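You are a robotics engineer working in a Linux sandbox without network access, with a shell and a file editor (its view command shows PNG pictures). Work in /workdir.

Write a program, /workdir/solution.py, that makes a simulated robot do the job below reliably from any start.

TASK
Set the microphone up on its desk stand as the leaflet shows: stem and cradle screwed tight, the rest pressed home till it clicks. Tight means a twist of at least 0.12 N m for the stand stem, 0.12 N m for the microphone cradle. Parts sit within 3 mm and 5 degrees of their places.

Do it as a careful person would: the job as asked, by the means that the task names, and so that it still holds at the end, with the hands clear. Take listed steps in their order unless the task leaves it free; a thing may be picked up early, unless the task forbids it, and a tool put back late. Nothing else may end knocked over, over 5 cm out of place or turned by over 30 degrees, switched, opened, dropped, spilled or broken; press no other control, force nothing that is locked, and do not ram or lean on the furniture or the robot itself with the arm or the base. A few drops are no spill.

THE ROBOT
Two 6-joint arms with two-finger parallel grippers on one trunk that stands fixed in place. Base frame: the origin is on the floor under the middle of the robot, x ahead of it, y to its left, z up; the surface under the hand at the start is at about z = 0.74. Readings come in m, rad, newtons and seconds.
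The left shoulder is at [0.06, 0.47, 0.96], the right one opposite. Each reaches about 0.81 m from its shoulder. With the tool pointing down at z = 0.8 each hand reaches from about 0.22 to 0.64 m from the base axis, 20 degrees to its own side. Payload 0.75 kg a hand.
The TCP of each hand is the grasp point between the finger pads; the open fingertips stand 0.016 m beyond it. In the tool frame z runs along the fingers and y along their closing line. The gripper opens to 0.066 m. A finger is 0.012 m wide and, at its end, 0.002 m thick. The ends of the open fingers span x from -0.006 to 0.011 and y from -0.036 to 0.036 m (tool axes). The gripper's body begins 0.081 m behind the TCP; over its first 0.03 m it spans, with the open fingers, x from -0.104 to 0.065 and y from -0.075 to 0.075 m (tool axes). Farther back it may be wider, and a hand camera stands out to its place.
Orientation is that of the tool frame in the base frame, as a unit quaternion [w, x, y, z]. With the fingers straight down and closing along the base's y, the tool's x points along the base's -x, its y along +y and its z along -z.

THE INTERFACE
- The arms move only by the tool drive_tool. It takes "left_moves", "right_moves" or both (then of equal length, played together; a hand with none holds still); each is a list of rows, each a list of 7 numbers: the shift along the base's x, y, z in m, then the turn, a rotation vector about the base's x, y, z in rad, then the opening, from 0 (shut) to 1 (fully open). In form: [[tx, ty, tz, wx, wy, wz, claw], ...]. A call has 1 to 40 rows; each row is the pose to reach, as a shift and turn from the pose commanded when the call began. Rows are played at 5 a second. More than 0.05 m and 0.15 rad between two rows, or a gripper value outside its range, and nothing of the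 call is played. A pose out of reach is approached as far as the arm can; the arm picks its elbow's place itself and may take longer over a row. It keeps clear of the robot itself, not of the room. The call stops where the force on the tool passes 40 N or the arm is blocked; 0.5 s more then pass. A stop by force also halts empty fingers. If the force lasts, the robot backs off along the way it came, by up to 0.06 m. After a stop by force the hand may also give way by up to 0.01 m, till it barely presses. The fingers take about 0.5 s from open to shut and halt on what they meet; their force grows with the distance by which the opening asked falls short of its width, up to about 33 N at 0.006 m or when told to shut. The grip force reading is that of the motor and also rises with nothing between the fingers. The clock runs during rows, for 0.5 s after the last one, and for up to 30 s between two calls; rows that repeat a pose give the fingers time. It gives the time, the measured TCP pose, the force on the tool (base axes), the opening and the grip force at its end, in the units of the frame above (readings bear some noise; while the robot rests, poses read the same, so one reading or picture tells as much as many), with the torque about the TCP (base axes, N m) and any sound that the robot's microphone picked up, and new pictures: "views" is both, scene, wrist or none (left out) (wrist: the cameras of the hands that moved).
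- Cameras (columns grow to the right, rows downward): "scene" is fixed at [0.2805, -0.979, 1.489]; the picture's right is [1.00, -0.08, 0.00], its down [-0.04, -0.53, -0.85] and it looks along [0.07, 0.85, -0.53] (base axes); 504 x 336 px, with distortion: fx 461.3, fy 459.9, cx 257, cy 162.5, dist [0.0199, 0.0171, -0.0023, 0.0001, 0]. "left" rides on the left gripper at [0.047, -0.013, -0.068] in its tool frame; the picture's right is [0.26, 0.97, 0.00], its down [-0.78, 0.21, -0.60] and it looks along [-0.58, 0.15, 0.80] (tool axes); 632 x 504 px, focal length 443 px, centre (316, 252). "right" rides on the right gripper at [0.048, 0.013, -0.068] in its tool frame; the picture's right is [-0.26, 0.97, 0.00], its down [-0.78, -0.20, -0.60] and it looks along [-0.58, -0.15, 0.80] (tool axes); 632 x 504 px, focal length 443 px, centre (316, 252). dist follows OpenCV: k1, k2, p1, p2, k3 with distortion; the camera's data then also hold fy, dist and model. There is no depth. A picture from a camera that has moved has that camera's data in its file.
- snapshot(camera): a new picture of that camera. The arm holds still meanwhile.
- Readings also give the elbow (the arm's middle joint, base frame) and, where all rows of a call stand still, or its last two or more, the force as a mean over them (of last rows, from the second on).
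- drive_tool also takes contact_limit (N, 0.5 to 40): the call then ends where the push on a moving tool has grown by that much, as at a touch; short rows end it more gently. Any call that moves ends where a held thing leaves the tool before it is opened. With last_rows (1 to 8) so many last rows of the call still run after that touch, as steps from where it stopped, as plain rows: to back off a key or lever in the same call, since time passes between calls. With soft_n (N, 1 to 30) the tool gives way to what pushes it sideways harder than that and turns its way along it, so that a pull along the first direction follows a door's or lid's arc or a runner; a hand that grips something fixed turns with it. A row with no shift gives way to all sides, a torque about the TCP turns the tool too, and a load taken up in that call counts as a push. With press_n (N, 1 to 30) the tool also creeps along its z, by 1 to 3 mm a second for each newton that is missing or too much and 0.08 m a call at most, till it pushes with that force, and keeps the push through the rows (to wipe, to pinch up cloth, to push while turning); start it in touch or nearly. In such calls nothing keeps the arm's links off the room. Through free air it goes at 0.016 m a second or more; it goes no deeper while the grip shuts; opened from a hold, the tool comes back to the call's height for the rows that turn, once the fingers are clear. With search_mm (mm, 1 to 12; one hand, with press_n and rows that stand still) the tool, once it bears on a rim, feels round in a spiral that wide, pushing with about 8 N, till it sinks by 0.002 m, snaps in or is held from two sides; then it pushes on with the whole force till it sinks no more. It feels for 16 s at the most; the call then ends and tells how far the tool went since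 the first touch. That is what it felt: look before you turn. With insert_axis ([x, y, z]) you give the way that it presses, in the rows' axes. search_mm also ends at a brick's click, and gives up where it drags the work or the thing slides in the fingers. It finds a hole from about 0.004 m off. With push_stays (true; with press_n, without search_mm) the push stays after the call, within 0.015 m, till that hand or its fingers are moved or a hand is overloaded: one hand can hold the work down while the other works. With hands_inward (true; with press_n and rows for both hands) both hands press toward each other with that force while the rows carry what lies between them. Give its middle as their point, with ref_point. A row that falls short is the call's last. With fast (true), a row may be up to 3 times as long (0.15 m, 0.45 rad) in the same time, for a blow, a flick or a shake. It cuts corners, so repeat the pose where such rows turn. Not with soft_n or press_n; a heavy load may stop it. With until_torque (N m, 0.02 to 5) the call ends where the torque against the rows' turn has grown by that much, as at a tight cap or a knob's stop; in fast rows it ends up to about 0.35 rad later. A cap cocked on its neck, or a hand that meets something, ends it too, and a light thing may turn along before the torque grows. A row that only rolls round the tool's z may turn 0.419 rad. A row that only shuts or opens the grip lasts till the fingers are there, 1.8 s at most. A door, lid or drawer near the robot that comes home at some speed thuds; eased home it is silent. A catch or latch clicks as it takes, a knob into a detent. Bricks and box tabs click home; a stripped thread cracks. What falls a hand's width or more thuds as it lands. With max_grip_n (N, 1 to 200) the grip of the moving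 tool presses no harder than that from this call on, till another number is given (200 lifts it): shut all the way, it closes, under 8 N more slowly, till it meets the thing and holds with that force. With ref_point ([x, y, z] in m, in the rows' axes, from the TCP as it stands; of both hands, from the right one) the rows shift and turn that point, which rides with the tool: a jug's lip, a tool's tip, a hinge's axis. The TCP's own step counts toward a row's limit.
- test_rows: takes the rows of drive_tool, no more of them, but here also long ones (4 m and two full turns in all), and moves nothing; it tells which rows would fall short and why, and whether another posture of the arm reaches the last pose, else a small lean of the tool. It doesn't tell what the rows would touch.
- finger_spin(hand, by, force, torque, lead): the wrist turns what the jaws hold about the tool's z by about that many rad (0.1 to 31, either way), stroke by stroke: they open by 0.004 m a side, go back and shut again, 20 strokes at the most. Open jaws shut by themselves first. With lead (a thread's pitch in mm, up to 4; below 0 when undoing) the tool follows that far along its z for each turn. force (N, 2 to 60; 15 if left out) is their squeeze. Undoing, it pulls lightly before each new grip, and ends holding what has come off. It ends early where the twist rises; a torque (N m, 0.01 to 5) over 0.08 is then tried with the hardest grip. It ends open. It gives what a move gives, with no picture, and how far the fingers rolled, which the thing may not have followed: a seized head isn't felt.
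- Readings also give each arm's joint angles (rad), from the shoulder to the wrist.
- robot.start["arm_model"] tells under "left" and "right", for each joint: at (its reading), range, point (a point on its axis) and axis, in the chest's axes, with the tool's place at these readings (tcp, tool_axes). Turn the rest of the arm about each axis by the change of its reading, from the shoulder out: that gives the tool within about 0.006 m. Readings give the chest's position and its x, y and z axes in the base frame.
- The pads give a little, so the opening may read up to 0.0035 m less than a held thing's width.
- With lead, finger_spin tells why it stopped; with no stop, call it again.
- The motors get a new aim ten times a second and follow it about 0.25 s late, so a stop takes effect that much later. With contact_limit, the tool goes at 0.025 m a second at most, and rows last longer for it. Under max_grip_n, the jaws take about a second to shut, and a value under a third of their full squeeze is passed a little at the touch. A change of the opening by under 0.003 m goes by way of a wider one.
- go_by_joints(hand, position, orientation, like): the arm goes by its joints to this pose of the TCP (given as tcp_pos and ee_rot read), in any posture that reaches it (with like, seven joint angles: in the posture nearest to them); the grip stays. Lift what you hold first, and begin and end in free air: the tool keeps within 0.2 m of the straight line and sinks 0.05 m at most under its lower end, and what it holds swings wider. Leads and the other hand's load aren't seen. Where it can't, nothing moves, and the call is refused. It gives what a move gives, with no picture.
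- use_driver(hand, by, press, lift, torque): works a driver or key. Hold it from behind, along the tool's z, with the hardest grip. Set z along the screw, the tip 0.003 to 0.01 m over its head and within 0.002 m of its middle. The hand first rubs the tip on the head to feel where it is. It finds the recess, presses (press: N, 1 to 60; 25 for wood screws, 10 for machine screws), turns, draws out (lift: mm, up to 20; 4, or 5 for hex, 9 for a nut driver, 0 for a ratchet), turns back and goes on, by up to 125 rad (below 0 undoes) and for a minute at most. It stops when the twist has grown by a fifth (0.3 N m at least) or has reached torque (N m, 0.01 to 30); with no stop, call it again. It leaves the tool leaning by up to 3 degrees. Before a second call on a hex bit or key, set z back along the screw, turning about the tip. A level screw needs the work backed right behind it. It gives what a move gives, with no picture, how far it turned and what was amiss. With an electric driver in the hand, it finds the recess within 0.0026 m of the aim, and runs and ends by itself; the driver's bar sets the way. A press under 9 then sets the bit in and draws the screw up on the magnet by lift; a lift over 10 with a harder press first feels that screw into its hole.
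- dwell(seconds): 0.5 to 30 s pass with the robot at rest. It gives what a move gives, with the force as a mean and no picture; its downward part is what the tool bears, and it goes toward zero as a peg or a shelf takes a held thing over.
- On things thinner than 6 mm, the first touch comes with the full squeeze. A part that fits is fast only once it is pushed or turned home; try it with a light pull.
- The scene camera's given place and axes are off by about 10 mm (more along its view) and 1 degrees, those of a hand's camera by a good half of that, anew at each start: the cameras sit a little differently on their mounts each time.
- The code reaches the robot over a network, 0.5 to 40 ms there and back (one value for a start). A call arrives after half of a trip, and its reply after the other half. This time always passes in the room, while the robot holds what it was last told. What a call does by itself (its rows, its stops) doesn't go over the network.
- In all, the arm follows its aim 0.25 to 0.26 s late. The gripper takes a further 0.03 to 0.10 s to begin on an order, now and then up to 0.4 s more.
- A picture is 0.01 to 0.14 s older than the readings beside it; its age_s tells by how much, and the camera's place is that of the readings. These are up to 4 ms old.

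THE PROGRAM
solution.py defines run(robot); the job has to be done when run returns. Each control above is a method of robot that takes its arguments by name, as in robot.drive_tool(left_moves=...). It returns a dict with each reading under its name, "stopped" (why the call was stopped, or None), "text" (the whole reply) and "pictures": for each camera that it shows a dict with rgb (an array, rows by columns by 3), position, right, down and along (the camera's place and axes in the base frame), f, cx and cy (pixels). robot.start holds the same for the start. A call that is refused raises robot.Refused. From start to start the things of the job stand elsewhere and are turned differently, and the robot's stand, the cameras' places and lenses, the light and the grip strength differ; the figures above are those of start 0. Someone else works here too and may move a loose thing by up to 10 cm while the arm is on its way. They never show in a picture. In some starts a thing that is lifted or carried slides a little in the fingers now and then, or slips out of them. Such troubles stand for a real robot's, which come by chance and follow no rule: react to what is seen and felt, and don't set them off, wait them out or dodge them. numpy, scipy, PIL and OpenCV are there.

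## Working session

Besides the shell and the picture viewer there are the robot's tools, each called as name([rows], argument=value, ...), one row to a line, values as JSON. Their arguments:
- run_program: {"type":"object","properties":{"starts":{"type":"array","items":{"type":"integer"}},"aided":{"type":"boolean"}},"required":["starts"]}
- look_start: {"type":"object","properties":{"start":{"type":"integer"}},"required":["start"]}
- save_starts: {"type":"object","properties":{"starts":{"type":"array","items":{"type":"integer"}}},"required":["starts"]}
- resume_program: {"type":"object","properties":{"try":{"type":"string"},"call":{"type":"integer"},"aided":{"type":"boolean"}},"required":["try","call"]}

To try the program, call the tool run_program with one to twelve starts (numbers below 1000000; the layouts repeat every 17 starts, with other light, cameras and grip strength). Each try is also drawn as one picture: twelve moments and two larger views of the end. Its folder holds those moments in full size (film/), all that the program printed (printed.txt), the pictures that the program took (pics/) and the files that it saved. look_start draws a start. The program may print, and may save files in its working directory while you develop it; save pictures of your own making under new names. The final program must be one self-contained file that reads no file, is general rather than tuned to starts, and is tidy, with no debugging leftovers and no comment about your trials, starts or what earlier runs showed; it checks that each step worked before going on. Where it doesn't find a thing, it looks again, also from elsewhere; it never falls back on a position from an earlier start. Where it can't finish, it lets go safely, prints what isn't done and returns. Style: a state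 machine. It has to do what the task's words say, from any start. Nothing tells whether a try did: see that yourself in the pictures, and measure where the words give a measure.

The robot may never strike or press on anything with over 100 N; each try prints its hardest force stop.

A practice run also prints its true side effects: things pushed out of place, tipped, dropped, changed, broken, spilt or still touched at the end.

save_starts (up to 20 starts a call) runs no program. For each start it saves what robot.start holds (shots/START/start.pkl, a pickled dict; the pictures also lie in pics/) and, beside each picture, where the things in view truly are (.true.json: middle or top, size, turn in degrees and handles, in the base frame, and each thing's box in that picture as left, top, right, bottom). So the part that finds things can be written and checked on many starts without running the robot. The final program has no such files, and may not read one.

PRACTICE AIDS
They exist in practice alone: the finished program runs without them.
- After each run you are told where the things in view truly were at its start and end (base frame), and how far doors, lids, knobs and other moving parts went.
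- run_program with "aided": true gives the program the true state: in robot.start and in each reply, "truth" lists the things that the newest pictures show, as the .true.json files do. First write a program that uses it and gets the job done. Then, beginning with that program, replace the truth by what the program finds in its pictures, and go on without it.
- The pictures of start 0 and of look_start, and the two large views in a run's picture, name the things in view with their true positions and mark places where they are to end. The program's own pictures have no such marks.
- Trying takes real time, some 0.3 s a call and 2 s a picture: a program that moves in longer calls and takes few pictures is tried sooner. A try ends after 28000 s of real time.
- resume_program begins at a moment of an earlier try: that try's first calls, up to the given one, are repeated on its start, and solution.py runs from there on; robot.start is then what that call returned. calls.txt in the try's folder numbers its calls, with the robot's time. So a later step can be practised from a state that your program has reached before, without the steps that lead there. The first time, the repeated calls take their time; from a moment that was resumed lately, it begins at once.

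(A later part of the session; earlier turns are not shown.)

```bash
cd /workdir && cat src/80_job.py
```

```text
# ---------------------------------------------------------------- the job

LOOSE, ENTERED, FAST, CHECKED = "not put on", "put on but not fast", "fast but not checked", "done"
STIFF_TWIST, TIGHT_TWIST, AMPLE_TWIST = 0.09, 0.19, 0.36
MOST_TROUBLES = 12


class Job:
    """The state machine. Each state is a method that returns the next state; the last returns None."""

    def __init__(self, robot):
        self.robot, self.world = robot, World()
        self.room = Room(self.world)
        self.hands = {side: Hand(robot, side, self.world, self.room) for side in ("right", "left")}
        for side, hand in self.hands.items():
            self.world.add(View(side, robot.start["pictures"][side], hand.q, hand.width))
        self.scout = Scout(self.world, self.room, self.hands)
        self.planner = Planner(self.world, self.room, self.hands)
        self.stage = dict.fromkeys(PARTS, LOOSE)
        self.name = self.hand = self.lie = self.missing = None
        self.stiff, self.troubles_in_hand, self.misses = False, 0, []
        self.presses, self.has_clicked = 0, False
        self.troubles = dict.fromkeys([None, *PARTS], 0)

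    def run(self):
        state = self.survey
        while state:
            try:
                state = state()
            except Exception as trouble:
                print("Trouble:", trouble)
                self.missing = getattr(trouble, "missing", self.missing)
                self.troubles[self.name] += getattr(trouble, "weight", 1)
                state = self.recover if self.troubles[self.name] < 2 * MOST_TROUBLES else self.finish

    # ---- helpers

    @property
    def part(self):
        return PARTS[self.name]

    @property
    def opening(self):
        """How far the fingers open to let go of the held part."""
        return min(FULL_OPENING, self.hand.width + 0.031)

    def seat(self):
        return self.world.where("base") @ self.part.seat

    def off_seat(self, q=None):
        """The part's pose in the axes of its seat; if it is held, also for another posture of the arm."""
        T, side = self.world.where(self.name), self.world.held_by(self.name)
        if side:
            T = self.world.tool(side, self.hands[side].q if q is None else q) @ T
        return inverse(self.seat()) @ T

    def is_on(self, highest=None):
        """Whether the part is over its seat, and past the rim or else not over a given height."""
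        *across, height = self.off_seat()[:3, 3]
        highest = highest or (self.part.entry + self.part.inside) / 2 - 0.3 * MM
        return np.hypot(*across) < 7 * MM and -4 * MM < height < highest

    def over_seat(self, height):
        """The pose that the held part is to have at a height over its seat."""
        return self.seat() @ pose(height * Z) @ self.lie

    def aim(self, height):
        return self.over_seat(height) @ inverse(self.world.where(self.name))

    def reach_for(self, hand, name, hold, opening, distance=BACK_OFF):
        """Brings the open fingers round a thing, looking at it from close by first."""
        hand.grip(opening)
        hand.travel(hand.joints(hand.eased(standing_off(self.world.where(name) @ hold, distance)), np.zeros(6)))
        self.scout.glance(hand, name)
        hand.move(hand.eased(backed(self.world.where(name) @ hold, distance / 2)))
        hand.settle(self.world.where(name) @ hold, PAD, within=2 * MM)

    def close_on(self, hand, name, hold):
        """Looks once more, centres the fingers and grips."""
        self.scout.glance(hand, name)
        hand.settle(self.world.where(name) @ hold, PAD)
        hand.grip(0)
        if not -0.0045 < hand.width - width_in(name, hold) < 0.002:
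            raise Trouble(f"the fingers did not close on the {name}")

    def line_up(self, offset):
        """Brings the held part to just over the rim, at an offset from the middle."""
        self.lie[:3, 3] = offset
        for _ in range(3):
            self.hand.settle(self.aim(self.part.entry + 4 * MM), self.world.where(self.name)[:3, 3], 0.8 * MM, 0.004)
            self.scout.glance(self.hand, self.name, "base")
            if np.linalg.norm((self.off_seat()[:3, 3] - offset)[:2]) < 1.2 * MM:
                break

    def take_over(self, hand):
        """Notes that the part now goes with the hand."""
        self.hand, self.troubles_in_hand, self.misses, hand.clicked = hand, 0, [], False
        self.world.put(self.name, inverse(hand.tool) @ self.world.where(self.name), IN_HAND, hand.side)

    def let_go(self):
        """Leaves the part on the stand."""
        hand, height = self.hand, np.clip(self.off_seat()[2, 3], 0, self.part.entry)
        hand.push(0.5)
        self.world.put(self.name, self.seat() @ pose(height * Z, self.lie[:3, :3]), ON_STAND)
        hand.grip(self.opening)
        hand.back_off(BACK_OFF)

    def set_down(self):
        """Lowers the held part on to a free spot of the table till it bears, and leaves it there."""
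        world, hand = self.world, self.scout.use(self.hand)
        T = self.planner.put_down(hand, self.name)
        hand.travel(hand.joints(shifted(T, SET_DOWN_FROM * Z) @ inverse(world.where(self.name)), np.zeros(6)))
        world.refit(hand.view(), self.name)
        hand.clicked = False
        hand.lower(shifted(T, -0.015 * Z), 3)
        hand.push(0.5)
        world.put(self.name, shifted(T, (hand.tool @ world.where(self.name) - T)[:3, 3] * [1, 1, 0]),
                  ON_TABLE if lean_of(T) < 0.1 else FALLEN, spread=2)
        hand.grip(hand.width + GAP)
        hand.back_off(BACK_OFF)

    # ---- states

    def survey(self):
        self.scout.survey()
        return self.choose

    def choose(self):
        """Picks the next step from what is done and what is in hand."""
        self.name = next((name for name, stage in self.stage.items() if stage != CHECKED), None)
        if not self.name or self.troubles[self.name] > MOST_TROUBLES:
            return self.finish
        if self.world.lost:
            return self.find
        if self.world.held_by(self.name):
            return self.carry if self.troubles_in_hand < 3 else self.put_down
        stage = self.stage[self.name]
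        if stage == FAST:
            return self.check
        if self.part.turning_height and self.planner.upright_ease(self.world.where("base")) < 0.2 * (stage == LOOSE):
            return self.draw_base_near
        return self.screw if stage == ENTERED and self.part.turning_height else self.pick

    def find(self):
        for name in sorted(self.world.lost, key=lambda name: name != "base"):
            self.scout.find(name)
        if self.world.rest(self.name) != ON_STAND:
            self.stage[self.name] = LOOSE
        elif self.stage[self.name] == LOOSE and self.is_on():
            self.stage[self.name] = ENTERED
        return self.choose

    def draw_base_near(self):
        """Slides the base a little, so that an upright hand reaches over it."""
        world, shift = self.world, self.planner.base_shift()
        hand, hold = self.planner.drag(shift)
        opening = width_in("base", hold) + GAP
        self.reach_for(self.scout.use(hand), "base", hold, opening)
        self.close_on(hand, "base", hold)
        start = hand.tool
        hand.settle(shifted(start, shift), step=0.004, within=1.5 * MM)
        for name in ["base"] + [self.name] * (world.rest(self.name) == ON_STAND):
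            world.renew(name, hand.tool @ inverse(start) @ world.where(name))
        hand.grip(opening)
        hand.back_off(BACK_OFF)
        self.scout.glance(hand, "base")
        return self.choose

    def pick(self):
        hand, hold = self.planner.pick(self.name)
        opening = opening_for(self.name, hold, lean_of(self.world.where(self.name)) > 0.5)
        self.reach_for(self.scout.use(hand), self.name, hold, opening)
        self.close_on(hand, self.name, hold)
        self.take_over(hand)
        if self.stage[self.name] == ENTERED:
            self.lie = pose(R=spin(2, yaw_of(self.off_seat())))
            return self.press
        hand.move(shifted(hand.tool, LIFT * Z), step=0.006)
        self.scout.glance(hand, self.name)
        return self.carry

    def put_down(self):
        """Puts the part down in order to take it up in a better way."""
        self.troubles[self.name] += 1
        self.set_down()
        return self.choose

    def hand_over(self):
        giver, opening = self.hand, self.opening
        taker = next(hand for hand in self.hands.values() if hand is not giver)
        if not (plan := self.planner.hand_over(giver, taker, self.name)):
            return self.put_down
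        posture, hold = plan
        giver.travel(posture)
        self.scout.glance(giver, self.name)
        held = self.world.things[self.name]
        self.world.put(self.name, giver.tool @ self.world.where(self.name), HELD_OUT)
        try:
            self.reach_for(taker, self.name, hold, opening_for(self.name, hold))
            self.close_on(taker, self.name, hold)
        except Exception as trouble:
            self.world.things[self.name] = held
            raise Trouble(f"the {self.name} was not handed over: {trouble}")
        giver.grip(opening)
        self.take_over(taker)
        giver.back_off(BACK_OFF)
        self.scout.glance(taker, self.name)
        self.troubles[self.name] += 1
        return self.choose

    def carry(self):
        """Brings the held part over its partner."""
        hand, part = self.hand, self.part
        self.lie = self.planner.place(hand, self.name)
        if self.lie is None:
            return self.hand_over if self.name == "shield" else self.put_down
        mouth = apply(self.seat(), grid([-0.012, 0.012], [-0.012, 0.012], part.entry + np.array([-0.02, -0.01, 0])))
        self.scout.peek(self.scout.use(hand), self.aim(part.entry + HOVER), "base", mouth)
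        hand.travel(hand.joints(self.aim(part.entry + HOVER)))
        self.scout.glance(hand, self.name, "base")
        return self.enter

    def enter(self):
        """Lowers the held part past its partner's rim, and tries again close by where it meets the rim."""
        hand, part = self.hand, self.part
        hand.clicked, drifts = False, []
        for _ in range(8):
            if self.planner.place(hand, self.name) is None:
                raise Trouble(f"the {self.name} has slid in the fingers")
            eye = (inverse(self.seat()) @ hand.tool @ self.world.mount(hand.side))[:3, 3]
            offset = likeliest_hole([self.off_seat(q)[:3, 3] for q in self.misses], eye)
            offset = offset - sum(drifts) / (len(drifts) + 1)
            self.line_up(offset)
            for q in hand.lower(self.over_seat(part.inside - 2 * MM), 5 if part.turning_height else 3)[:1]:
                self.misses.append(q)
                drifts.append((self.off_seat(q)[:3, 3] - offset) * [1, 1, 0])
            self.world.put(self.name, self.world.where(self.name), IN_HAND, hand.side)
            self.scout.glance(hand, self.name, "base")
            if self.is_on():
                self.stage[self.name], self.lie[:2, 3] = ENTERED, self.off_seat()[:2, 3] / 2
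                self.presses, self.has_clicked = 0, False
                return self.start_thread if part.turning_height else self.press
            hand.move(shifted(hand.tool, max(0.004, part.entry + 0.004 - self.off_seat()[2, 3]) * Z))
        raise Trouble(f"the {self.name} does not go on")

    def start_thread(self):
        """Gives the part its first bit of a turn, so that it stays on when let go."""
        hand, turns = self.hand, pose(R=spin(2, -0.07 * np.arange(9)))
        tools = self.over_seat(self.off_seat()[2, 3]) @ turns @ inverse(self.world.where(self.name))
        passed = backed(tools), backed(tools, BACK_OFF / 2)
        good = self.planner.rate(hand, tools, passed, self.opening, (self.name,)) > 0.15
        count = max(1, np.argmin(np.r_[good & within_range(hand.joints(tools)), False]))
        hand.follow(hand.joints(tools[:count]), 4)
        self.lie, self.stiff = self.lie @ turns[count - 1], False
        self.let_go()
        return self.choose

    def screw(self):
        """Turns the part down stroke by stroke with an upright hand, till it is tight."""
        stroke = self.planner.stroke(self.name)
        if not stroke:
            return self.draw_base_near
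        hand, first, last, way_in = stroke
        width = SHAPES[self.name].width(self.part.turning_height)
        opening = min(width + GAP, FULL_OPENING)

        def hold(roll):
            T = self.world.where(self.name)
            q = self.planner.upright_posture(hand, self.name, T) + [0, 0, 0, 0, 0, roll]
            return inverse(T) @ self.world.tool(hand.side, q) @ pose(-1.5 * MM * X)

        self.reach_for(self.scout.use(hand), self.name, hold(way_in), opening, HIGH_BACK_OFF)
        for _ in range(int(45 / (last - first))):
            hand.roll(first - hand.q[5], 0.3)
            self.scout.glance(hand, self.name, "base")
            if not self.is_on(self.part.entry + 2 * MM):
                raise Missing(self.name)
            hand.settle(self.world.where(self.name) @ hold(first), PAD)
            hand.grip(0)
            if abs(hand.width - width) > 0.0045:
                raise Trouble(f"the fingers did not close on the {self.name}")
            if not self.stiff:
                hand.push(8)
                self.stiff = bool(hand.roll(last - first, 0.1, until_torque=0.1)["stopped"])
            tight = self.stiff and self.tighten(hand, last + 0.1)
            hand.push(0.5)
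            hand.grip(opening)
            if tight:
                self.stage[self.name] = FAST
                hand.roll(way_in - hand.q[5], 0.3)
                hand.back_off(HIGH_BACK_OFF)
                return self.check
        raise Trouble(f"the {self.name} does not come tight")

    def tighten(self, hand, last):
        """Twists on in small steps up to the last roll, pressing the base to the table. Returns whether it is tight."""
        hand.push(10)
        twists = [0, 0]
        while hand.q[5] < last:
            hand.roll(0.025 if twists[-1] > TIGHT_TWIST else 0.05, 0.1, hold=3)
            twists.append(hand.twist)
            if twists[-1] > AMPLE_TWIST or sum(twist > TIGHT_TWIST for twist in twists) >= 14:
                return True
            if len(twists) > 7 and np.mean(twists[-4:]) < STIFF_TWIST:
                self.stiff = False
                break
        return False

    def press(self):
        """Pushes the part down till it clicks."""
        hand = self.hand
        hand.lower(self.over_seat(-0.008), 9 + 4 * min(self.presses, 2))
        hand.push(6)
        if not hand.clicked:
            self.scout.glance(hand, self.name, "base")
            if not self.is_on():
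                self.stage[self.name] = LOOSE
                raise Trouble(f"the {self.name} has missed its place")
        self.let_go()
        self.presses, self.has_clicked = self.presses + 1, self.has_clicked or hand.clicked
        if not self.has_clicked and self.presses < 3:
            raise Trouble(f"the {self.name} did not click")
        self.stage[self.name] = FAST
        return self.check

    def check(self):
        """Looks whether the part sits in its place."""
        self.scout.inspect(self.name)
        if not self.is_on(2.5 * MM) or lean_of(self.off_seat()) > 0.07:
            self.stage[self.name] = ENTERED
            raise Trouble(f"the {self.name} is not in its place")
        self.world.fix(self.name, "base", self.part.seat)
        self.stage[self.name] = CHECKED
        return self.choose

    def recover(self):
        """Gets the hands clear after a failed step and notes what has gone missing."""
        world, name = self.world, self.name
        if name is None:
            return self.survey
        for hand in sorted(self.hands.values(), key=lambda hand: bool(hand.load)):
            if hand.load:
                hand.grip(0)
            if hand.has_dropped:
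                place = (hand.tool @ hand.load[1])[:3, 3]
                world.lose(name, np.r_[place[:2], TABLE])
                self.stage[name] = LOOSE
            if not hand.load:
                hand.clear_out()
            elif self.stage[name] == ENTERED:
                self.let_go()
            else:
                self.troubles_in_hand += 1
                hand.withdraw(0.03 * Z)
        doubtful = [self.missing]
        if world.rest(name) != ON_STAND:
            doubtful.append(name)
        elif self.missing in ("base", name):
            doubtful = ["base", name]
        for thing in doubtful:
            if thing in world.things and not world.held_by(thing):
                world.lose(thing, world.where(thing)[:3, 3])
        self.missing = None
        return self.choose

    def finish(self):
        """Puts down what is still held, takes the hands away and tells how the job stands."""
        for hand in sorted(self.hands.values(), key=lambda hand: not hand.load):
            steps = [self.set_down, hand.lower_load, hand.clear_out] if hand.load else []
            for step in steps + [lambda: self.scout.park(hand)]:
                try:
                    step()
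                except Exception as trouble:
                    print("Trouble:", trouble)
        left = [f"the {name} is {stage}" for name, stage in self.stage.items() if stage != CHECKED]
        print("Not done: " + "; ".join(left) + "." if left else "The microphone is set up.")


def run(robot):
    Job(robot).run()
```

```bash
cd /workdir && cat src/00_head.py src/10_geom.py src/20_arm.py src/30_shapes.py src/70_hand.py
```

```text
"""Sets the microphone up on its desk stand: stem, cradle, body, grille and pop shield, in that order.

The hand cameras find the parts by their outlines. The same pictures correct the arms' readings, and
every grasp and every joint is preceded by a close look. A state machine (class Job) runs the steps,
checks each one and goes back a step when a check fails.
"""
import copy
import functools
from dataclasses import dataclass

import cv2
import numpy as np
from scipy import ndimage

TABLE = 0.74
MM = 0.001
X, Y, Z = np.eye(3)
# ---------------------------------------------------------------- geometry

def rot(vector):
    return cv2.Rodrigues(np.array(vector, float))[0]


def unrot(matrix):
    return cv2.Rodrigues(np.ascontiguousarray(matrix))[0].ravel()


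def from_quaternion(q):
    w, v = q[0], np.array(q[1:], float)
    size = np.linalg.norm(v)
    return rot(v / max(size, 1e-12) * 2 * np.arctan2(size, w))


def spin(axis, angle):
    """Rotations about one coordinate axis, for any array of angles."""
    angle = np.asarray(angle, float)
    i, j = (axis + 1) % 3, (axis + 2) % 3
    R = np.zeros(angle.shape + (3, 3))
    R[..., axis, axis] = 1
    R[..., i, i] = R[..., j, j] = np.cos(angle)
    R[..., j, i] = np.sin(angle)
    R[..., i, j] = -R[..., j, i]
    return R


def pose(p=(0, 0, 0), R=np.eye(3)):
    p = np.asarray(p, float)
    T = np.zeros(np.broadcast_shapes(p.shape[:-1], R.shape[:-2]) + (4, 4))
    T[..., :3, :3], T[..., :3, 3], T[..., 3, 3] = R, p, 1
    return T


def inverse(T):
    back = np.swapaxes(T[..., :3, :3], -1, -2)
    return pose(-(back @ T[..., :3, 3:])[..., 0], back)


def shifted(T, shift):
    return pose(T[..., :3, 3] + shift, T[..., :3, :3])


def twist(x):
    return pose(x[:3], rot(x[3:]))


def untwist(T):
    return np.r_[T[:3, 3], unrot(T[:3, :3])]


def adjoint(T):
    A = np.zeros((6, 6))
    A[:3, :3] = A[3:, 3:] = T[:3, :3]
    A[:3, 3:] = np.cross(T[:3, 3], T[:3, :3].T).T
    return A


def apply(T, points):
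    return points @ np.swapaxes(T[..., :3, :3], -1, -2) + T[..., None, :3, 3]


def unit(v):
    return v / (np.linalg.norm(v, axis=-1, keepdims=True) + 1e-12)


def wrap(angle, period=2 * np.pi):
    return (angle + period / 2) % period - period / 2


def yaw_of(T):
    return np.arctan2(T[1, 0], T[0, 0])


def lean_of(T):
    return np.arccos(np.clip(T[..., 2, 2], -1, 1))


def pointing(heading, tilt, roll=0.0):
    """The tool's axes when it points down, leans by tilt toward heading and is rolled about its z."""
    return spin(2, heading) @ spin(1, -np.asarray(tilt)) @ np.diag([-1.0, 1.0, -1.0]) @ spin(2, roll)


def grid(*axes):
    return np.stack(np.meshgrid(*axes, indexing="ij"), -1).reshape(-1, len(axes))


class Solids:
    """A set of boxes and cylinders (round about their own z)."""

    def __init__(self, frames=(), halves=(), rounds=()):
        self.frames = np.array(frames, float).reshape(-1, 4, 4)
        self.halves = np.array(halves, float).reshape(-1, 3)
        self.rounds = np.array(rounds, bool)
        self.back = inverse(self.frames)

    @staticmethod
    def join(sets):
        return Solids(*map(np.concatenate, zip(*((s.frames, s.halves, s.rounds) for s in sets))))

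    def __add__(self, other):
        return Solids.join([self, other])

    def placed(self, T):
        return Solids(T @ self.frames, self.halves, self.rounds)

    def spans(self):
        """The lowest and the highest z of each solid."""
        half = (np.abs(self.frames[:, 2, :3]) * self.halves).sum(1)
        return self.frames[:, 2, 3] - half, self.frames[:, 2, 3] + half

    def distance(self, points):
        if not len(self.frames):
            return np.ones(len(points))
        p = np.abs(apply(self.back.astype(np.float32), points.astype(np.float32)))
        p[self.rounds, :, 0] = np.hypot(p[self.rounds, :, 0], p[self.rounds, :, 1])
        p[self.rounds, :, 1] = 0
        p -= self.halves[:, None].astype(np.float32)
        return (np.linalg.norm(np.maximum(p, 0), axis=2) + np.minimum(p.max(2), 0)).min(0)

    def hides(self, eye, points):
        """Whether the line of sight to each point passes through a solid."""
        start = apply(self.back, eye[None])
        ray = apply(self.back, points) - start + 1e-12
        half = self.halves[:, None] - 0.35 * MM
        ends = (-half - start) / ray, (half - start) / ray
        enter, leave = np.minimum(*ends).max(2), np.maximum(*ends).min(2)
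        a, b = (ray[..., :2] ** 2).sum(2), (ray[..., :2] * start[..., :2]).sum(2)
        root = np.sqrt(np.maximum(b * b - a * ((start[..., :2] ** 2).sum(2) - half[..., 0] ** 2), 0))
        enter = np.where(self.rounds[:, None], np.maximum(enter, (-b - root) / a), enter)
        leave = np.where(self.rounds[:, None], np.minimum(leave, (-b + root) / a), leave)
        return ((enter < leave) & (enter < 1) & (leave > 0)).any(0)
# ---------------------------------------------------------------- the arm and its gripper

SHOULDER = {"left": np.array([0.06, 0.47, 0.96]), "right": np.array([0.06, -0.47, 0.96])}
JOINT_SIGN = {"left": np.array([-1, 1, 1, -1, 1, -1]), "right": np.ones(6)}
JOINT_AXIS = (2, 1, 1, 2, 1, 2)
LINKS = np.array([[0, 0, 0], [0.05955, 0, 0.3], [0, 0, 0.2], [0, 0, 0.1], [0, 0, 0.1047], [0, 0, 0.095]])
JOINT_LOW = np.array([-2.9, -1.7, 0.36, -2.0, -1.7, -2.93])
JOINT_HIGH = np.array([2.9, 1.21, 2.9, 2.0, 2.1, 2.93])
FULL_OPENING = 0.066
PAD = np.array([2.5, 0, 6]) * MM


def chain(side, q):
    """The tool's pose and the joints' points and axes, for any array of joint angles."""
    R, p = np.eye(3), np.broadcast_to(SHOULDER[side], q.shape[:-1] + (3,))
    points, axes = [], []
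    for j, axis in enumerate(JOINT_AXIS):
        R = R @ spin(axis, q[..., j])
        points.append(p)
        axes.append(R[..., axis])
        p = p + R @ LINKS[j]
    return pose(p, R), np.stack(points, -2), np.stack(axes, -2)


def jacobian(side, q):
    T, points, axes = chain(side, q)
    return np.hstack([np.cross(axes, T[:3, 3] - points), axes]).T


def solve_joints(side, T, near=np.zeros(6)):
    """Joint angles for tool poses (nan out of reach), with the wrist flipped as it is nearer to near."""
    wrist = T[..., :3, 3] - LINKS[4:, 2].sum() * T[..., :3, 2] - SHOULDER[side]
    upper, fore = np.linalg.norm(LINKS[1]), LINKS[2:4, 2].sum()
    kink = np.arctan2(LINKS[1, 0], LINKS[1, 2])
    cosine = ((wrist ** 2).sum(-1) - upper ** 2 - fore ** 2) / (2 * upper * fore)
    bend = np.where(np.abs(cosine) <= 1, np.arccos(np.clip(cosine, -1, 1)), np.nan)
    q1 = np.arctan2(wrist[..., 1], wrist[..., 0])
    q2 = (np.arctan2(np.hypot(wrist[..., 0], wrist[..., 1]), wrist[..., 2]) - kink
          - np.arctan2(fore * np.sin(bend), upper + fore * np.cos(bend)))
    q3 = bend + kink
    M = np.swapaxes(spin(2, q1) @ spin(1, q2 + q3), -1, -2) @ T[..., :3, :3]
    q4, q5, q6 = np.arctan2(M[..., 1, 2], M[..., 0, 2]), lean_of(M), np.arctan2(M[..., 2, 1], -M[..., 2, 0])
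    one = np.stack([q1, q2, q3, q4, q5, q6], -1)
    other = np.stack([q1, q2, q3, wrap(q4 + np.pi), -q5, wrap(q6 + np.pi)], -1)
    first = np.abs(one - near)[..., 3:5].sum(-1) <= np.abs(other - near)[..., 3:5].sum(-1)
    return np.where(first[..., None], one, other)


def within_range(q):
    return ((q > JOINT_LOW) & (q < JOINT_HIGH)).all(-1)


def pad_height(hold):
    """How high on a thing the pads are, for a tool pose in its axes."""
    return apply(hold, PAD[None])[0, 2]


def finger_corners(width, sign, root=-0.04):
    """One finger as a wedge in the tool's axes: four corners at its tip, four at z = root."""
    tip = np.array([[-1.1, -0.3, 15], [8.8, -0.3, 15], [8.8, 1.5, 15], [-1.1, 1.5, 15]]) * MM
    wide = np.array([[-20.7, 5.1, -40], [19.8, 5.1, -40], [19.8, 25.3, -40], [-20.7, 25.3, -40]]) * MM
    corners = np.vstack([tip, tip + (wide - tip) * (0.015 - root) / 0.055])
    return (corners + Y * width / 2) * [1, sign, 1]


def fingers_hide(width, eye, points):
    """Whether a finger lies between the eye and each point (tool axes)."""
    hidden = np.zeros(len(points), bool)
    for sign in (-1, 1):
        corners = finger_corners(width, sign, -0.062)
        a, b, c = corners[[[0, 4, 0, 1, 2, 3], [1, 5, 1, 2, 3, 0], [2, 6, 4, 5, 6, 7]]]
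        normal = unit(np.cross(b - a, c - a))
        normal *= np.sign(((a - corners.mean(0)) * normal).sum(1))[:, None]
        slope = (points - eye) @ normal.T + 1e-12
        t = (((a - eye) * normal).sum(1) + 0.6 * MM) / slope
        enter, leave = np.where(slope < 0, t, -9).max(1), np.where(slope > 0, t, 9).min(1)
        hidden |= (enter < leave) & (enter < 1) & (leave > 0)
    return hidden
# ---------------------------------------------------------------- the parts (sizes in mm, z up from the foot)

STEP, DARK_LINE, RED_LINE, MESH = range(4)
DISC_TOP = 0.013


def along_line(a, b, spacing):
    count = max(2, int(np.linalg.norm(b - a) / spacing))
    return a + (np.arange(count)[:, None] + 0.5) / count * (b - a), np.tile(unit(b - a), (count, 1))


class Shape:
    """A part's solids, and the edges that it shows in a picture."""

    def __init__(self, spacing=2.5, silhouette=False):
        self.spacing, self.silhouette = spacing * MM, silhouette
        self.solids = Solids()
        self.edges, self.sides, self.tubes, self.cap = [], [], [], None

    @property
    def height(self):
        return self.solids.spans()[1].max()

    def middle(self, T):
        return T[..., :3, 3] + self.height / 2 * T[..., :3, 2]

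    def width(self, z):
        low, high = self.solids.spans()
        return 2 * self.solids.halves[(low <= z) & (z <= high), 1].max(initial=0)

    def stance(self, pitch):
        """The pose in which it rests at z = 0 when tipped by a pitch, with its middle over the origin."""
        T = pose(R=spin(1, pitch)) @ pose(-self.height / 2 * Z)
        return shifted(T, -self.solids.placed(T).spans()[0].min() * Z)

    def ring(self, r, z, kind=STEP):
        angle = np.linspace(0, 2 * np.pi, max(12, int(2 * np.pi * r * MM / self.spacing)), endpoint=False)
        axes = spin(2, angle)
        self.edges.append(((axes[..., 0] * r + Z * z) * MM, axes[..., 1], kind))
        return self

    def line(self, a, b):
        self.edges.append((*along_line(np.array(a) * MM, np.array(b) * MM, self.spacing), STEP))
        return self

    def cylinder(self, r, low, high, rims=(True, True), kind=STEP):
        self.solids += Solids([pose(Z * (low + high) / 2 * MM)], np.array([r, r, (high - low) / 2]) * MM, [True])
        self.sides.append((r * MM, low * MM, high * MM, kind))
        for z, shown in zip((low, high), rims):
            if shown:
                self.ring(r, z, kind)
        return self

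    def box(self, low, high):
        low, high = np.array(low), np.array(high)
        self.solids += Solids([pose((low + high) / 2 * MM)], (high - low) / 2 * MM, [False])
        for corner in grid(*zip(low, high)):
            for axis in np.flatnonzero(corner == low):
                self.line(corner, corner + np.eye(3)[axis] * (high - low))
        return self

    def block(self, depth, width, low, high, r):
        """An upright block whose edges are rounded."""
        middle, halves = Z * (low + high) / 2 * MM, np.array([depth, width, high - low]) / 2 * MM
        self.solids += Solids([pose(middle)], halves - 0.3 * r * MM, [False])
        for signs in grid(*[[-1, 1]] * 3):
            for axis in np.eye(3)[signs < 0]:
                ends = middle + np.array([signs, signs + 2 * axis]) * (halves - r * MM)
                self.tubes.append((*along_line(*ends, self.spacing), r * MM, np.diag(signs * (1 - axis))))
        return self

    def dome(self, r, low, high):
        """A cap of mesh."""
        self.cap = np.array([r, r, high - low]) * MM, Z * low * MM
        for angle in (0.45, 0.8, 1.2):
            half = np.array([r * np.cos(angle)] * 2 + [(high - low) * np.sin(angle) / 2]) * MM
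            self.solids += Solids([pose(Z * (low * MM + half[2]))], half, [True])
        return self

    def disc(self, r, tube, z):
        """An upright disc that faces along x, with a round rim."""
        axes = spin(0, np.linspace(0, 2 * np.pi, 60, endpoint=False))
        self.tubes.append(((axes[..., 1] * (r - tube) + Z * z) * MM, axes[..., 2], tube * MM, axes[:, None, :, 1]))
        self.solids += Solids([pose(Z * z * MM, spin(1, np.pi / 2))], np.array([r - 1, r - 1, tube / 2]) * MM, [True])
        return self

    def outline(self, eye):
        """Points on the edges that the eye can see, with their directions and kinds."""
        edges = list(self.edges)
        for r, low, high, kind in self.sides:
            for sign in (-1, 1):
                angle = np.arctan2(eye[1], eye[0]) + sign * np.arccos(min(1, r / np.hypot(*eye[:2])))
                foot = r * np.array([np.cos(angle), np.sin(angle), 0])
                edges.append((*along_line(foot + Z * low, foot + Z * high, self.spacing), kind))
        if self.cap:
            size, middle = self.cap
            far = np.linalg.norm((eye - middle) / size)
            toward = (eye - middle) / size / far
            across = unit(np.cross(Z, toward))
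            over = np.cross(toward, across)
            angle = np.linspace(0.15, np.pi - 0.15, 20)[:, None]
            rim = toward / far + np.sqrt(max(0, 1 - far ** -2)) * (across * np.cos(angle) + over * np.sin(angle))
            edges.append((rim * size + middle, unit((over * np.cos(angle) - across * np.sin(angle)) * size), MESH))
        for core, tangents, r, outward in self.tubes:
            across = unit(np.cross(tangents, core - eye))
            for side in (across, -across):
                outer = ((outward * side[:, None]).sum(2) >= 0).all(1)
                edges.append(((core + r * side)[outer], tangents[outer], STEP))
        points, tangents, kinds = zip(*edges)
        points, tangents, kinds = np.vstack(points), np.vstack(tangents), np.repeat(kinds, [len(p) for p in points])
        seen = ~self.solids.hides(eye, 2 * points - eye if self.silhouette else points)
        return points[seen], tangents[seen], kinds[seen]


def base_shape():
    shape = Shape(3.5).cylinder(55, 3, 13).box((49.5, -10.8, 3), (70.8, 10.8, 35.6))
    shape.cylinder(5.05, 20.8, 29, (True, False)).cylinder(4, 29, 31, (False, True))
    hole = [(56.5, -5.6, 35.6), (63.8, -5.6, 35.6), (63.8, 5.6, 35.6), (56.5, 5.6, 35.6)]
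    for i in range(4):
        shape.line(hole[i - 1], hole[i])
    return shape


SHAPES = {
    "disc": Shape(3.5, silhouette=True).cylinder(55, 3, 13),
    "base": base_shape(),
    "stem": (Shape(2).cylinder(14.1, 0, 15.6).cylinder(8.95, 15.6, 69.4).cylinder(4.85, 69.4, 78, (False, False))
             .cylinder(4, 78, 81, (False, True)).ring(4.5, 0)),
    "cradle": (Shape().cylinder(14.5, 0, 18, (True, False)).cylinder(22, 18, 46).ring(14.85, 46)
               .ring(4.7, 0).ring(22.35, 27.15, RED_LINE).ring(22.35, 38.15, RED_LINE)),
    "body": (Shape().cylinder(15, 0, 84.7).cylinder(12, 84.7, 94.6, (False, True))
             .cylinder(3, 94.6, 106.5, (False, False)).cylinder(8, 106.5, 117.5, (True, False))
             .ring(5.9, 118.8).ring(15.1, 39.7, DARK_LINE).ring(15.1, 73.7, DARK_LINE)),
    "grille": (Shape(2).cylinder(18.45, 0, 12.1, (True, False)).ring(18.45, 12.1, MESH).ring(12, 0)
               .cylinder(18, 12.1, 41.7, (False, False), MESH).dome(18, 41.7, 53)),
    "holder": Shape().box((-23.9, -23.9, 0), (23.9, 23.9, 23.9)),
    "rod": Shape().cylinder(8.7, 24, 64, (False, False)).cylinder(3.5, 64, 167, (False, False)),
    "shield": (Shape().block(6, 10, 8, 26, 0.5).block(15.95, 15.95, 24, 64, 2)
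               .cylinder(3.5, 64, 167, (False, False)).disc(41.9, 3.9, 209.2)),
}
FALLEN_PITCHES = {"stem": (1.668,), "cradle": (np.pi / 2, 1.12, np.pi), "body": (np.pi / 2,),
                  "grille": (np.pi / 2, np.pi), "shield": (1.593,)}
# ---------------------------------------------------------------- moving one hand

STIFFNESS = np.array([43, 265, 227, 10.4, 37, 10.4])
PLAY = np.array([2.3, 3.5, 6, 2, 2, 2]) * 0.001
NOTICED = np.array([0.7, 1.5, 1.5, 2, 2, 2]) * 0.001
SAG = np.array([0, 0.039, 0.023, 0.03, 0.03, 0])
GAP = 0.018


class Trouble(Exception):
    """A step could not be carried out."""
    weight, missing = 1, None


class Missing(Trouble):
    """A thing is not where it was believed to be."""

    def __init__(self, name):
        super().__init__(f"the {name} is not where it was")
        self.missing = name


class NotFound(Trouble):
    """A thing is nowhere to be seen."""
    weight = 4


class Hand:
    """One arm. Its aim is kept ahead of the wanted posture by the sag and the friction of each joint."""

    def __init__(self, robot, side, world, room):
        self.robot, self.side, self.world, self.room = robot, side, world, room
        room.hands[side] = self
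        self.clicked = False
        self.read(robot.start)
        self.claw = min(1.0, self.width / FULL_OPENING)
        self.lead, self.unsure = self.slack(self.q)[0], np.ones(6, bool)

    def read(self, reply):
        side = self.side
        q = np.delete(reply[f"{side}_joint angles"], 2) * JOINT_SIGN[side]
        T = chain(side, q)[0]
        error = np.r_[reply[f"{side}_tcp_pos"] - T[:3, 3],
                      unrot(from_quaternion(reply[f"{side}_ee_rot"]) @ T[:3, :3].T)]
        weight = np.array([3, 3, 3, 1, 1, 1])
        J = jacobian(side, q) * weight[:, None]
        self.q = q + np.linalg.solve(J.T @ J + np.eye(6), J.T @ (weight * error))
        self.listen(reply)
        self.width = reply[f"{side}_gripper_width"]
        self.force = np.array(reply[f"{side}_wrist_force"])
        self.twist = -np.array(reply[f"{side}_wrist_torque"]) @ T[:3, 2]

    def listen(self, reply):
        self.clicked |= any(sound in str(reply.get("heard")) for sound in ("snap", "click"))

    @property
    def tool(self):
        return self.world.tool(self.side, self.q)

    @property
    def load(self):
        held = [name for name in self.world.things if self.world.held_by(name) == self.side]
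        return (held[0], self.world.where(held[0])) if held else None

    @property
    def has_dropped(self):
        return self.load and self.width < 0.002

    def joints(self, T, near=None):
        return self.world.joints(self.side, T, self.q if near is None else near)

    def eased(self, T):
        """A tool pose, leant outward as far as is needed to bring it within easy reach."""
        axis = unit(np.cross(T[:3, 3] - SHOULDER[self.side], Z))
        poses = [pose(T[:3, 3], rot(lean * axis) @ T[:3, :3]) for lean in np.arange(0, 0.6, 0.03)]
        return poses[np.argmax(self.joints(np.array(poses))[:, 2] > 0.55)]

    def slack(self, q):
        """The lead that each joint needs against gravity, and against its friction."""
        T, points, axes = chain(self.side, q)
        sag = SAG * np.cross(axes, (T[:3, 3] + points[4]) / 2 - points)[:, 2]
        return sag, PLAY + np.abs(sag) * [0, 0.5, 0, 0, 0, 0]

    def drive(self, aims, **options):
        """Plays joint aims as rows from the present aim."""
        present = self.q + self.lead
        start, first = chain(self.side, np.array([present, aims[0]]))[0]
        jump = np.linalg.norm(untwist(inverse(start) @ first).reshape(2, 3), axis=1) / [0.045, 0.14]
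        T = chain(self.side, np.array([*np.linspace(present, aims[0], 2 + int(jump.max()))[1:-1], *aims]))[0]
        rows = [[*(U[:3, 3] - start[:3, 3]), *unrot(U[:3, :3] @ start[:3, :3].T), self.claw] for U in T]
        reply = self.robot.drive_tool(**{f"{self.side}_moves": np.array(rows).tolist()}, **options)
        self.read(reply)
        self.lead = aims[-1] - self.q
        if reply["stopped"]:
            self.lead, self.unsure[:] = self.slack(self.q)[0] * ("now the measured one" not in reply["text"]), True
        return reply

    def follow(self, Q, push=0.0, hold=0, **options):
        """Moves through postures. push is a downward force to be added at each of them."""
        start, last, way, aims = self.q, self.q, np.zeros(6), []
        for q in Q:
            sag, play = self.slack(q)
            moved = np.abs(q - last) > NOTICED
            way, last = np.where(moved, np.sign(q - last), way), np.where(moved, q, last)
            bend = -push * jacobian(self.side, q)[2] / STIFFNESS
            aims.append(q + sag + bend + play * np.clip(way + 2 * bend / play, -1, 1))
        reply = self.drive(aims + aims[-1:] * hold, **options)
        if not (push or reply["stopped"]):
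            moved = (self.q - start) * way > 0.003
            self.lead += moved * np.where(self.unsure, 1, 0.4) * (sag + play * way - self.lead)
            self.lead = np.clip(self.lead, sag - play - 0.008, sag + play + 0.008)
            self.unsure &= ~moved
        return reply

    def line(self, T, step=0.012):
        """The postures on a straight line to a tool pose."""
        start, Q = self.tool, [self.q]
        shift, turn = T[:3, 3] - start[:3, 3], unrot(T[:3, :3] @ start[:3, :3].T)
        count = 1 + int(max(np.linalg.norm(shift) / step, np.linalg.norm(turn) / 0.1))
        for part in np.arange(1, count + 1) / count:
            Q.append(self.joints(pose(start[:3, 3] + part * shift, rot(part * turn) @ start[:3, :3]), Q[-1]))
        if not np.isfinite(Q).all() or count > 34:
            raise Trouble(f"the {self.side} hand cannot go straight there")
        return Q[1:]

    def move(self, T, step=0.012, **options):
        return self.expect_free(self.follow(self.line(T, step), **options))

    def settle(self, T, point=(0, 0, 0), within=MM, step=0.012):
        """Goes straight to a pose and corrects until a point of the tool is within reach of its place."""
        for attempt in range(8):
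            error = apply(self.tool, np.array([point]))[0] - apply(T, np.array([point]))[0]
            turned = np.linalg.norm(unrot(self.tool[:3, :3] @ T[:3, :3].T))
            if np.linalg.norm(error * [1, 1, 0.35]) < within * (1 + attempt / 10) and turned < 0.025:
                return
            self.move(T, step, hold=1)

    def expect_free(self, reply):
        if reply["stopped"]:
            raise Trouble(f"the {self.side} hand was stopped: {reply['stopped']}")
        if self.has_dropped:
            raise Trouble(f"the {self.load[0]} has slipped out")
        return reply

    def travel(self, goal):
        """Goes to a posture by a clear route."""
        if not within_range(goal):
            raise Trouble(f"the {self.side} hand does not reach there")
        for _ in range(3):
            load = self.load
            route = self.room.route(self.side, self.q, goal, self.width, load)
            if route is None:
                raise Trouble(f"no clear route for the {self.side} hand")
            Q = []
            for a, b in zip(route, route[1:]):
                T = chain(self.side, np.linspace(a, b, 21))[0]
                pace = max(np.linalg.norm(np.diff(T[:, :3, 3], axis=0), axis=1).max() / (0.025 if load else 0.036),
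                           max(np.linalg.norm(unrot(u[:3, :3] @ v[:3, :3].T)) for u, v in zip(T, T[1:])) / 0.115,
                           np.abs(b - a).max() / 20 / 0.13)
                speed = np.minimum(1, np.arange(1, int(20 * pace) + 5) / 3)
                speed = np.minimum(speed, speed[::-1])
                Q += list(a + (np.cumsum(speed) / speed.sum())[:, None] * (b - a))
            for part in np.array_split(Q, 1 + len(Q) // 26):
                self.expect_free(self.follow(part))
            if np.abs(self.q - goal).max() < 0.15:
                return
            if np.abs(self.q - goal)[3] > 1.5:
                self.untangle()
        raise Trouble(f"the {self.side} arm does not take the posture asked")

    def untangle(self):
        """Turns a wrist that has flipped over back, high above the table."""
        self.move(shifted(self.tool, Z * np.clip(TABLE + 0.4 - self.tool[2, 3], 0, 0.2)))
        T = chain(self.side, self.q)[0]
        like = np.insert(solve_joints(self.side, T) * JOINT_SIGN[self.side], 2, 0)
        turn = unrot(T[:3, :3])
        angle = np.linalg.norm(turn)
        self.read(self.robot.go_by_joints(hand=self.side, position=T[:3, 3].tolist(), like=like.tolist(),
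                                          orientation=[np.cos(angle / 2), *(np.sin(angle / 2) * unit(turn))]))
        self.lead, self.unsure[:] = self.slack(self.q)[0], True

    def roll(self, angle, step, hold=0, **options):
        """Turns the last joint alone; any push stays as it is."""
        angles = np.linspace(0, angle, 2 + int(abs(angle) / step))[1:]
        aims = list(self.q + self.lead + np.outer(angles, np.eye(6)[5]))
        return self.drive(aims + aims[-1:] * hold, **options)

    def push(self, force):
        return self.follow([self.q], force, hold=2)

    def lower(self, T, most):
        """Lowers the load step by step to a pose, or till it clicks. Where it stays, the push grows up to a force.

        Returns the postures from which it did not sink.
        """
        held, force, stays = self.load[1], 0.2, []
        for _ in range(30):
            q, height = self.q, (self.tool @ held - T)[2, 3]
            if height < 0 or force > most or self.clicked:
                break
            self.expect_free(self.follow([self.joints(shifted(T, (height - 0.004) * Z) @ inverse(held))], force, 2))
            if (self.tool @ held - T)[2, 3] > height - MM:
                force, stays = force + 2, stays + [q]
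            else:
                force = max(0.2, force - 2)
        return stays

    def back_off(self, distance):
        self.move(self.eased(self.tool @ pose(-distance * Z)))

    def withdraw(self, shift):
        """Goes straight as far along a shift as the way gets no tighter."""
        T = shifted(self.tool, np.linspace(0, 1, 11)[:, None] * shift)
        Q = self.joints(T)
        free = self.room.clearance(self.side, Q, self.width, self.load, extra=self.room.other_arm(self.side))
        reached = np.argmin(np.r_[free >= min(free[0] - 0.003, 0.008), False]) - 1
        if reached > 0 and within_range(Q[reached]):
            self.follow(self.line(T[reached]))

    def grip(self, width):
        """Opens or shuts the fingers to a width; 0 grips with full force."""
        self.claw = min(1.0, width / FULL_OPENING)
        self.drive([self.q + self.lead] * 2)

    def lower_load(self):
        """Lowers what is held straight down till it touches something."""
        if load := self.load:
            height = SHAPES[load[0]].solids.placed(self.tool @ load[1]).spans()[0].min() - TABLE
            self.follow(self.line(self.eased(shifted(self.tool, -height * Z))), contact_limit=5)
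            self.world.put(load[0], self.tool @ load[1], FALLEN)

    def clear_out(self):
        """Loosens the fingers and draws them back from whatever they are at."""
        self.grip(max(self.claw * FULL_OPENING, self.width + GAP * (self.claw == 0)))
        self.withdraw(-0.09 * self.tool[:3, 2])

    def view(self):
        reply = self.robot.snapshot(camera=self.side)
        self.listen(reply)
        return self.world.add(View(self.side, reply["pictures"][self.side], self.q, self.width))

    def sees(self, tools, points):
        """Which points of the room the camera would see from each tool pose, past the fingers and the load."""
        mount, model = self.world.mount(self.side), self.world.views[0]
        on_tool = apply(inverse(tools), points).reshape(-1, 3)
        near = apply(inverse(mount), on_tool)
        seen = (np.abs(model.project(near) - model.centre) < model.size / 2 - 15).all(1) & (near[:, 2] > 0.04)
        seen &= ~fingers_hide(self.width - 0.004, mount[:3, 3], on_tool)
        if self.load:
            seen &= ~SHAPES[self.load[0]].solids.placed(self.load[1]).hides(mount[:3, 3], on_tool)
        return seen.reshape(len(tools), -1)
```

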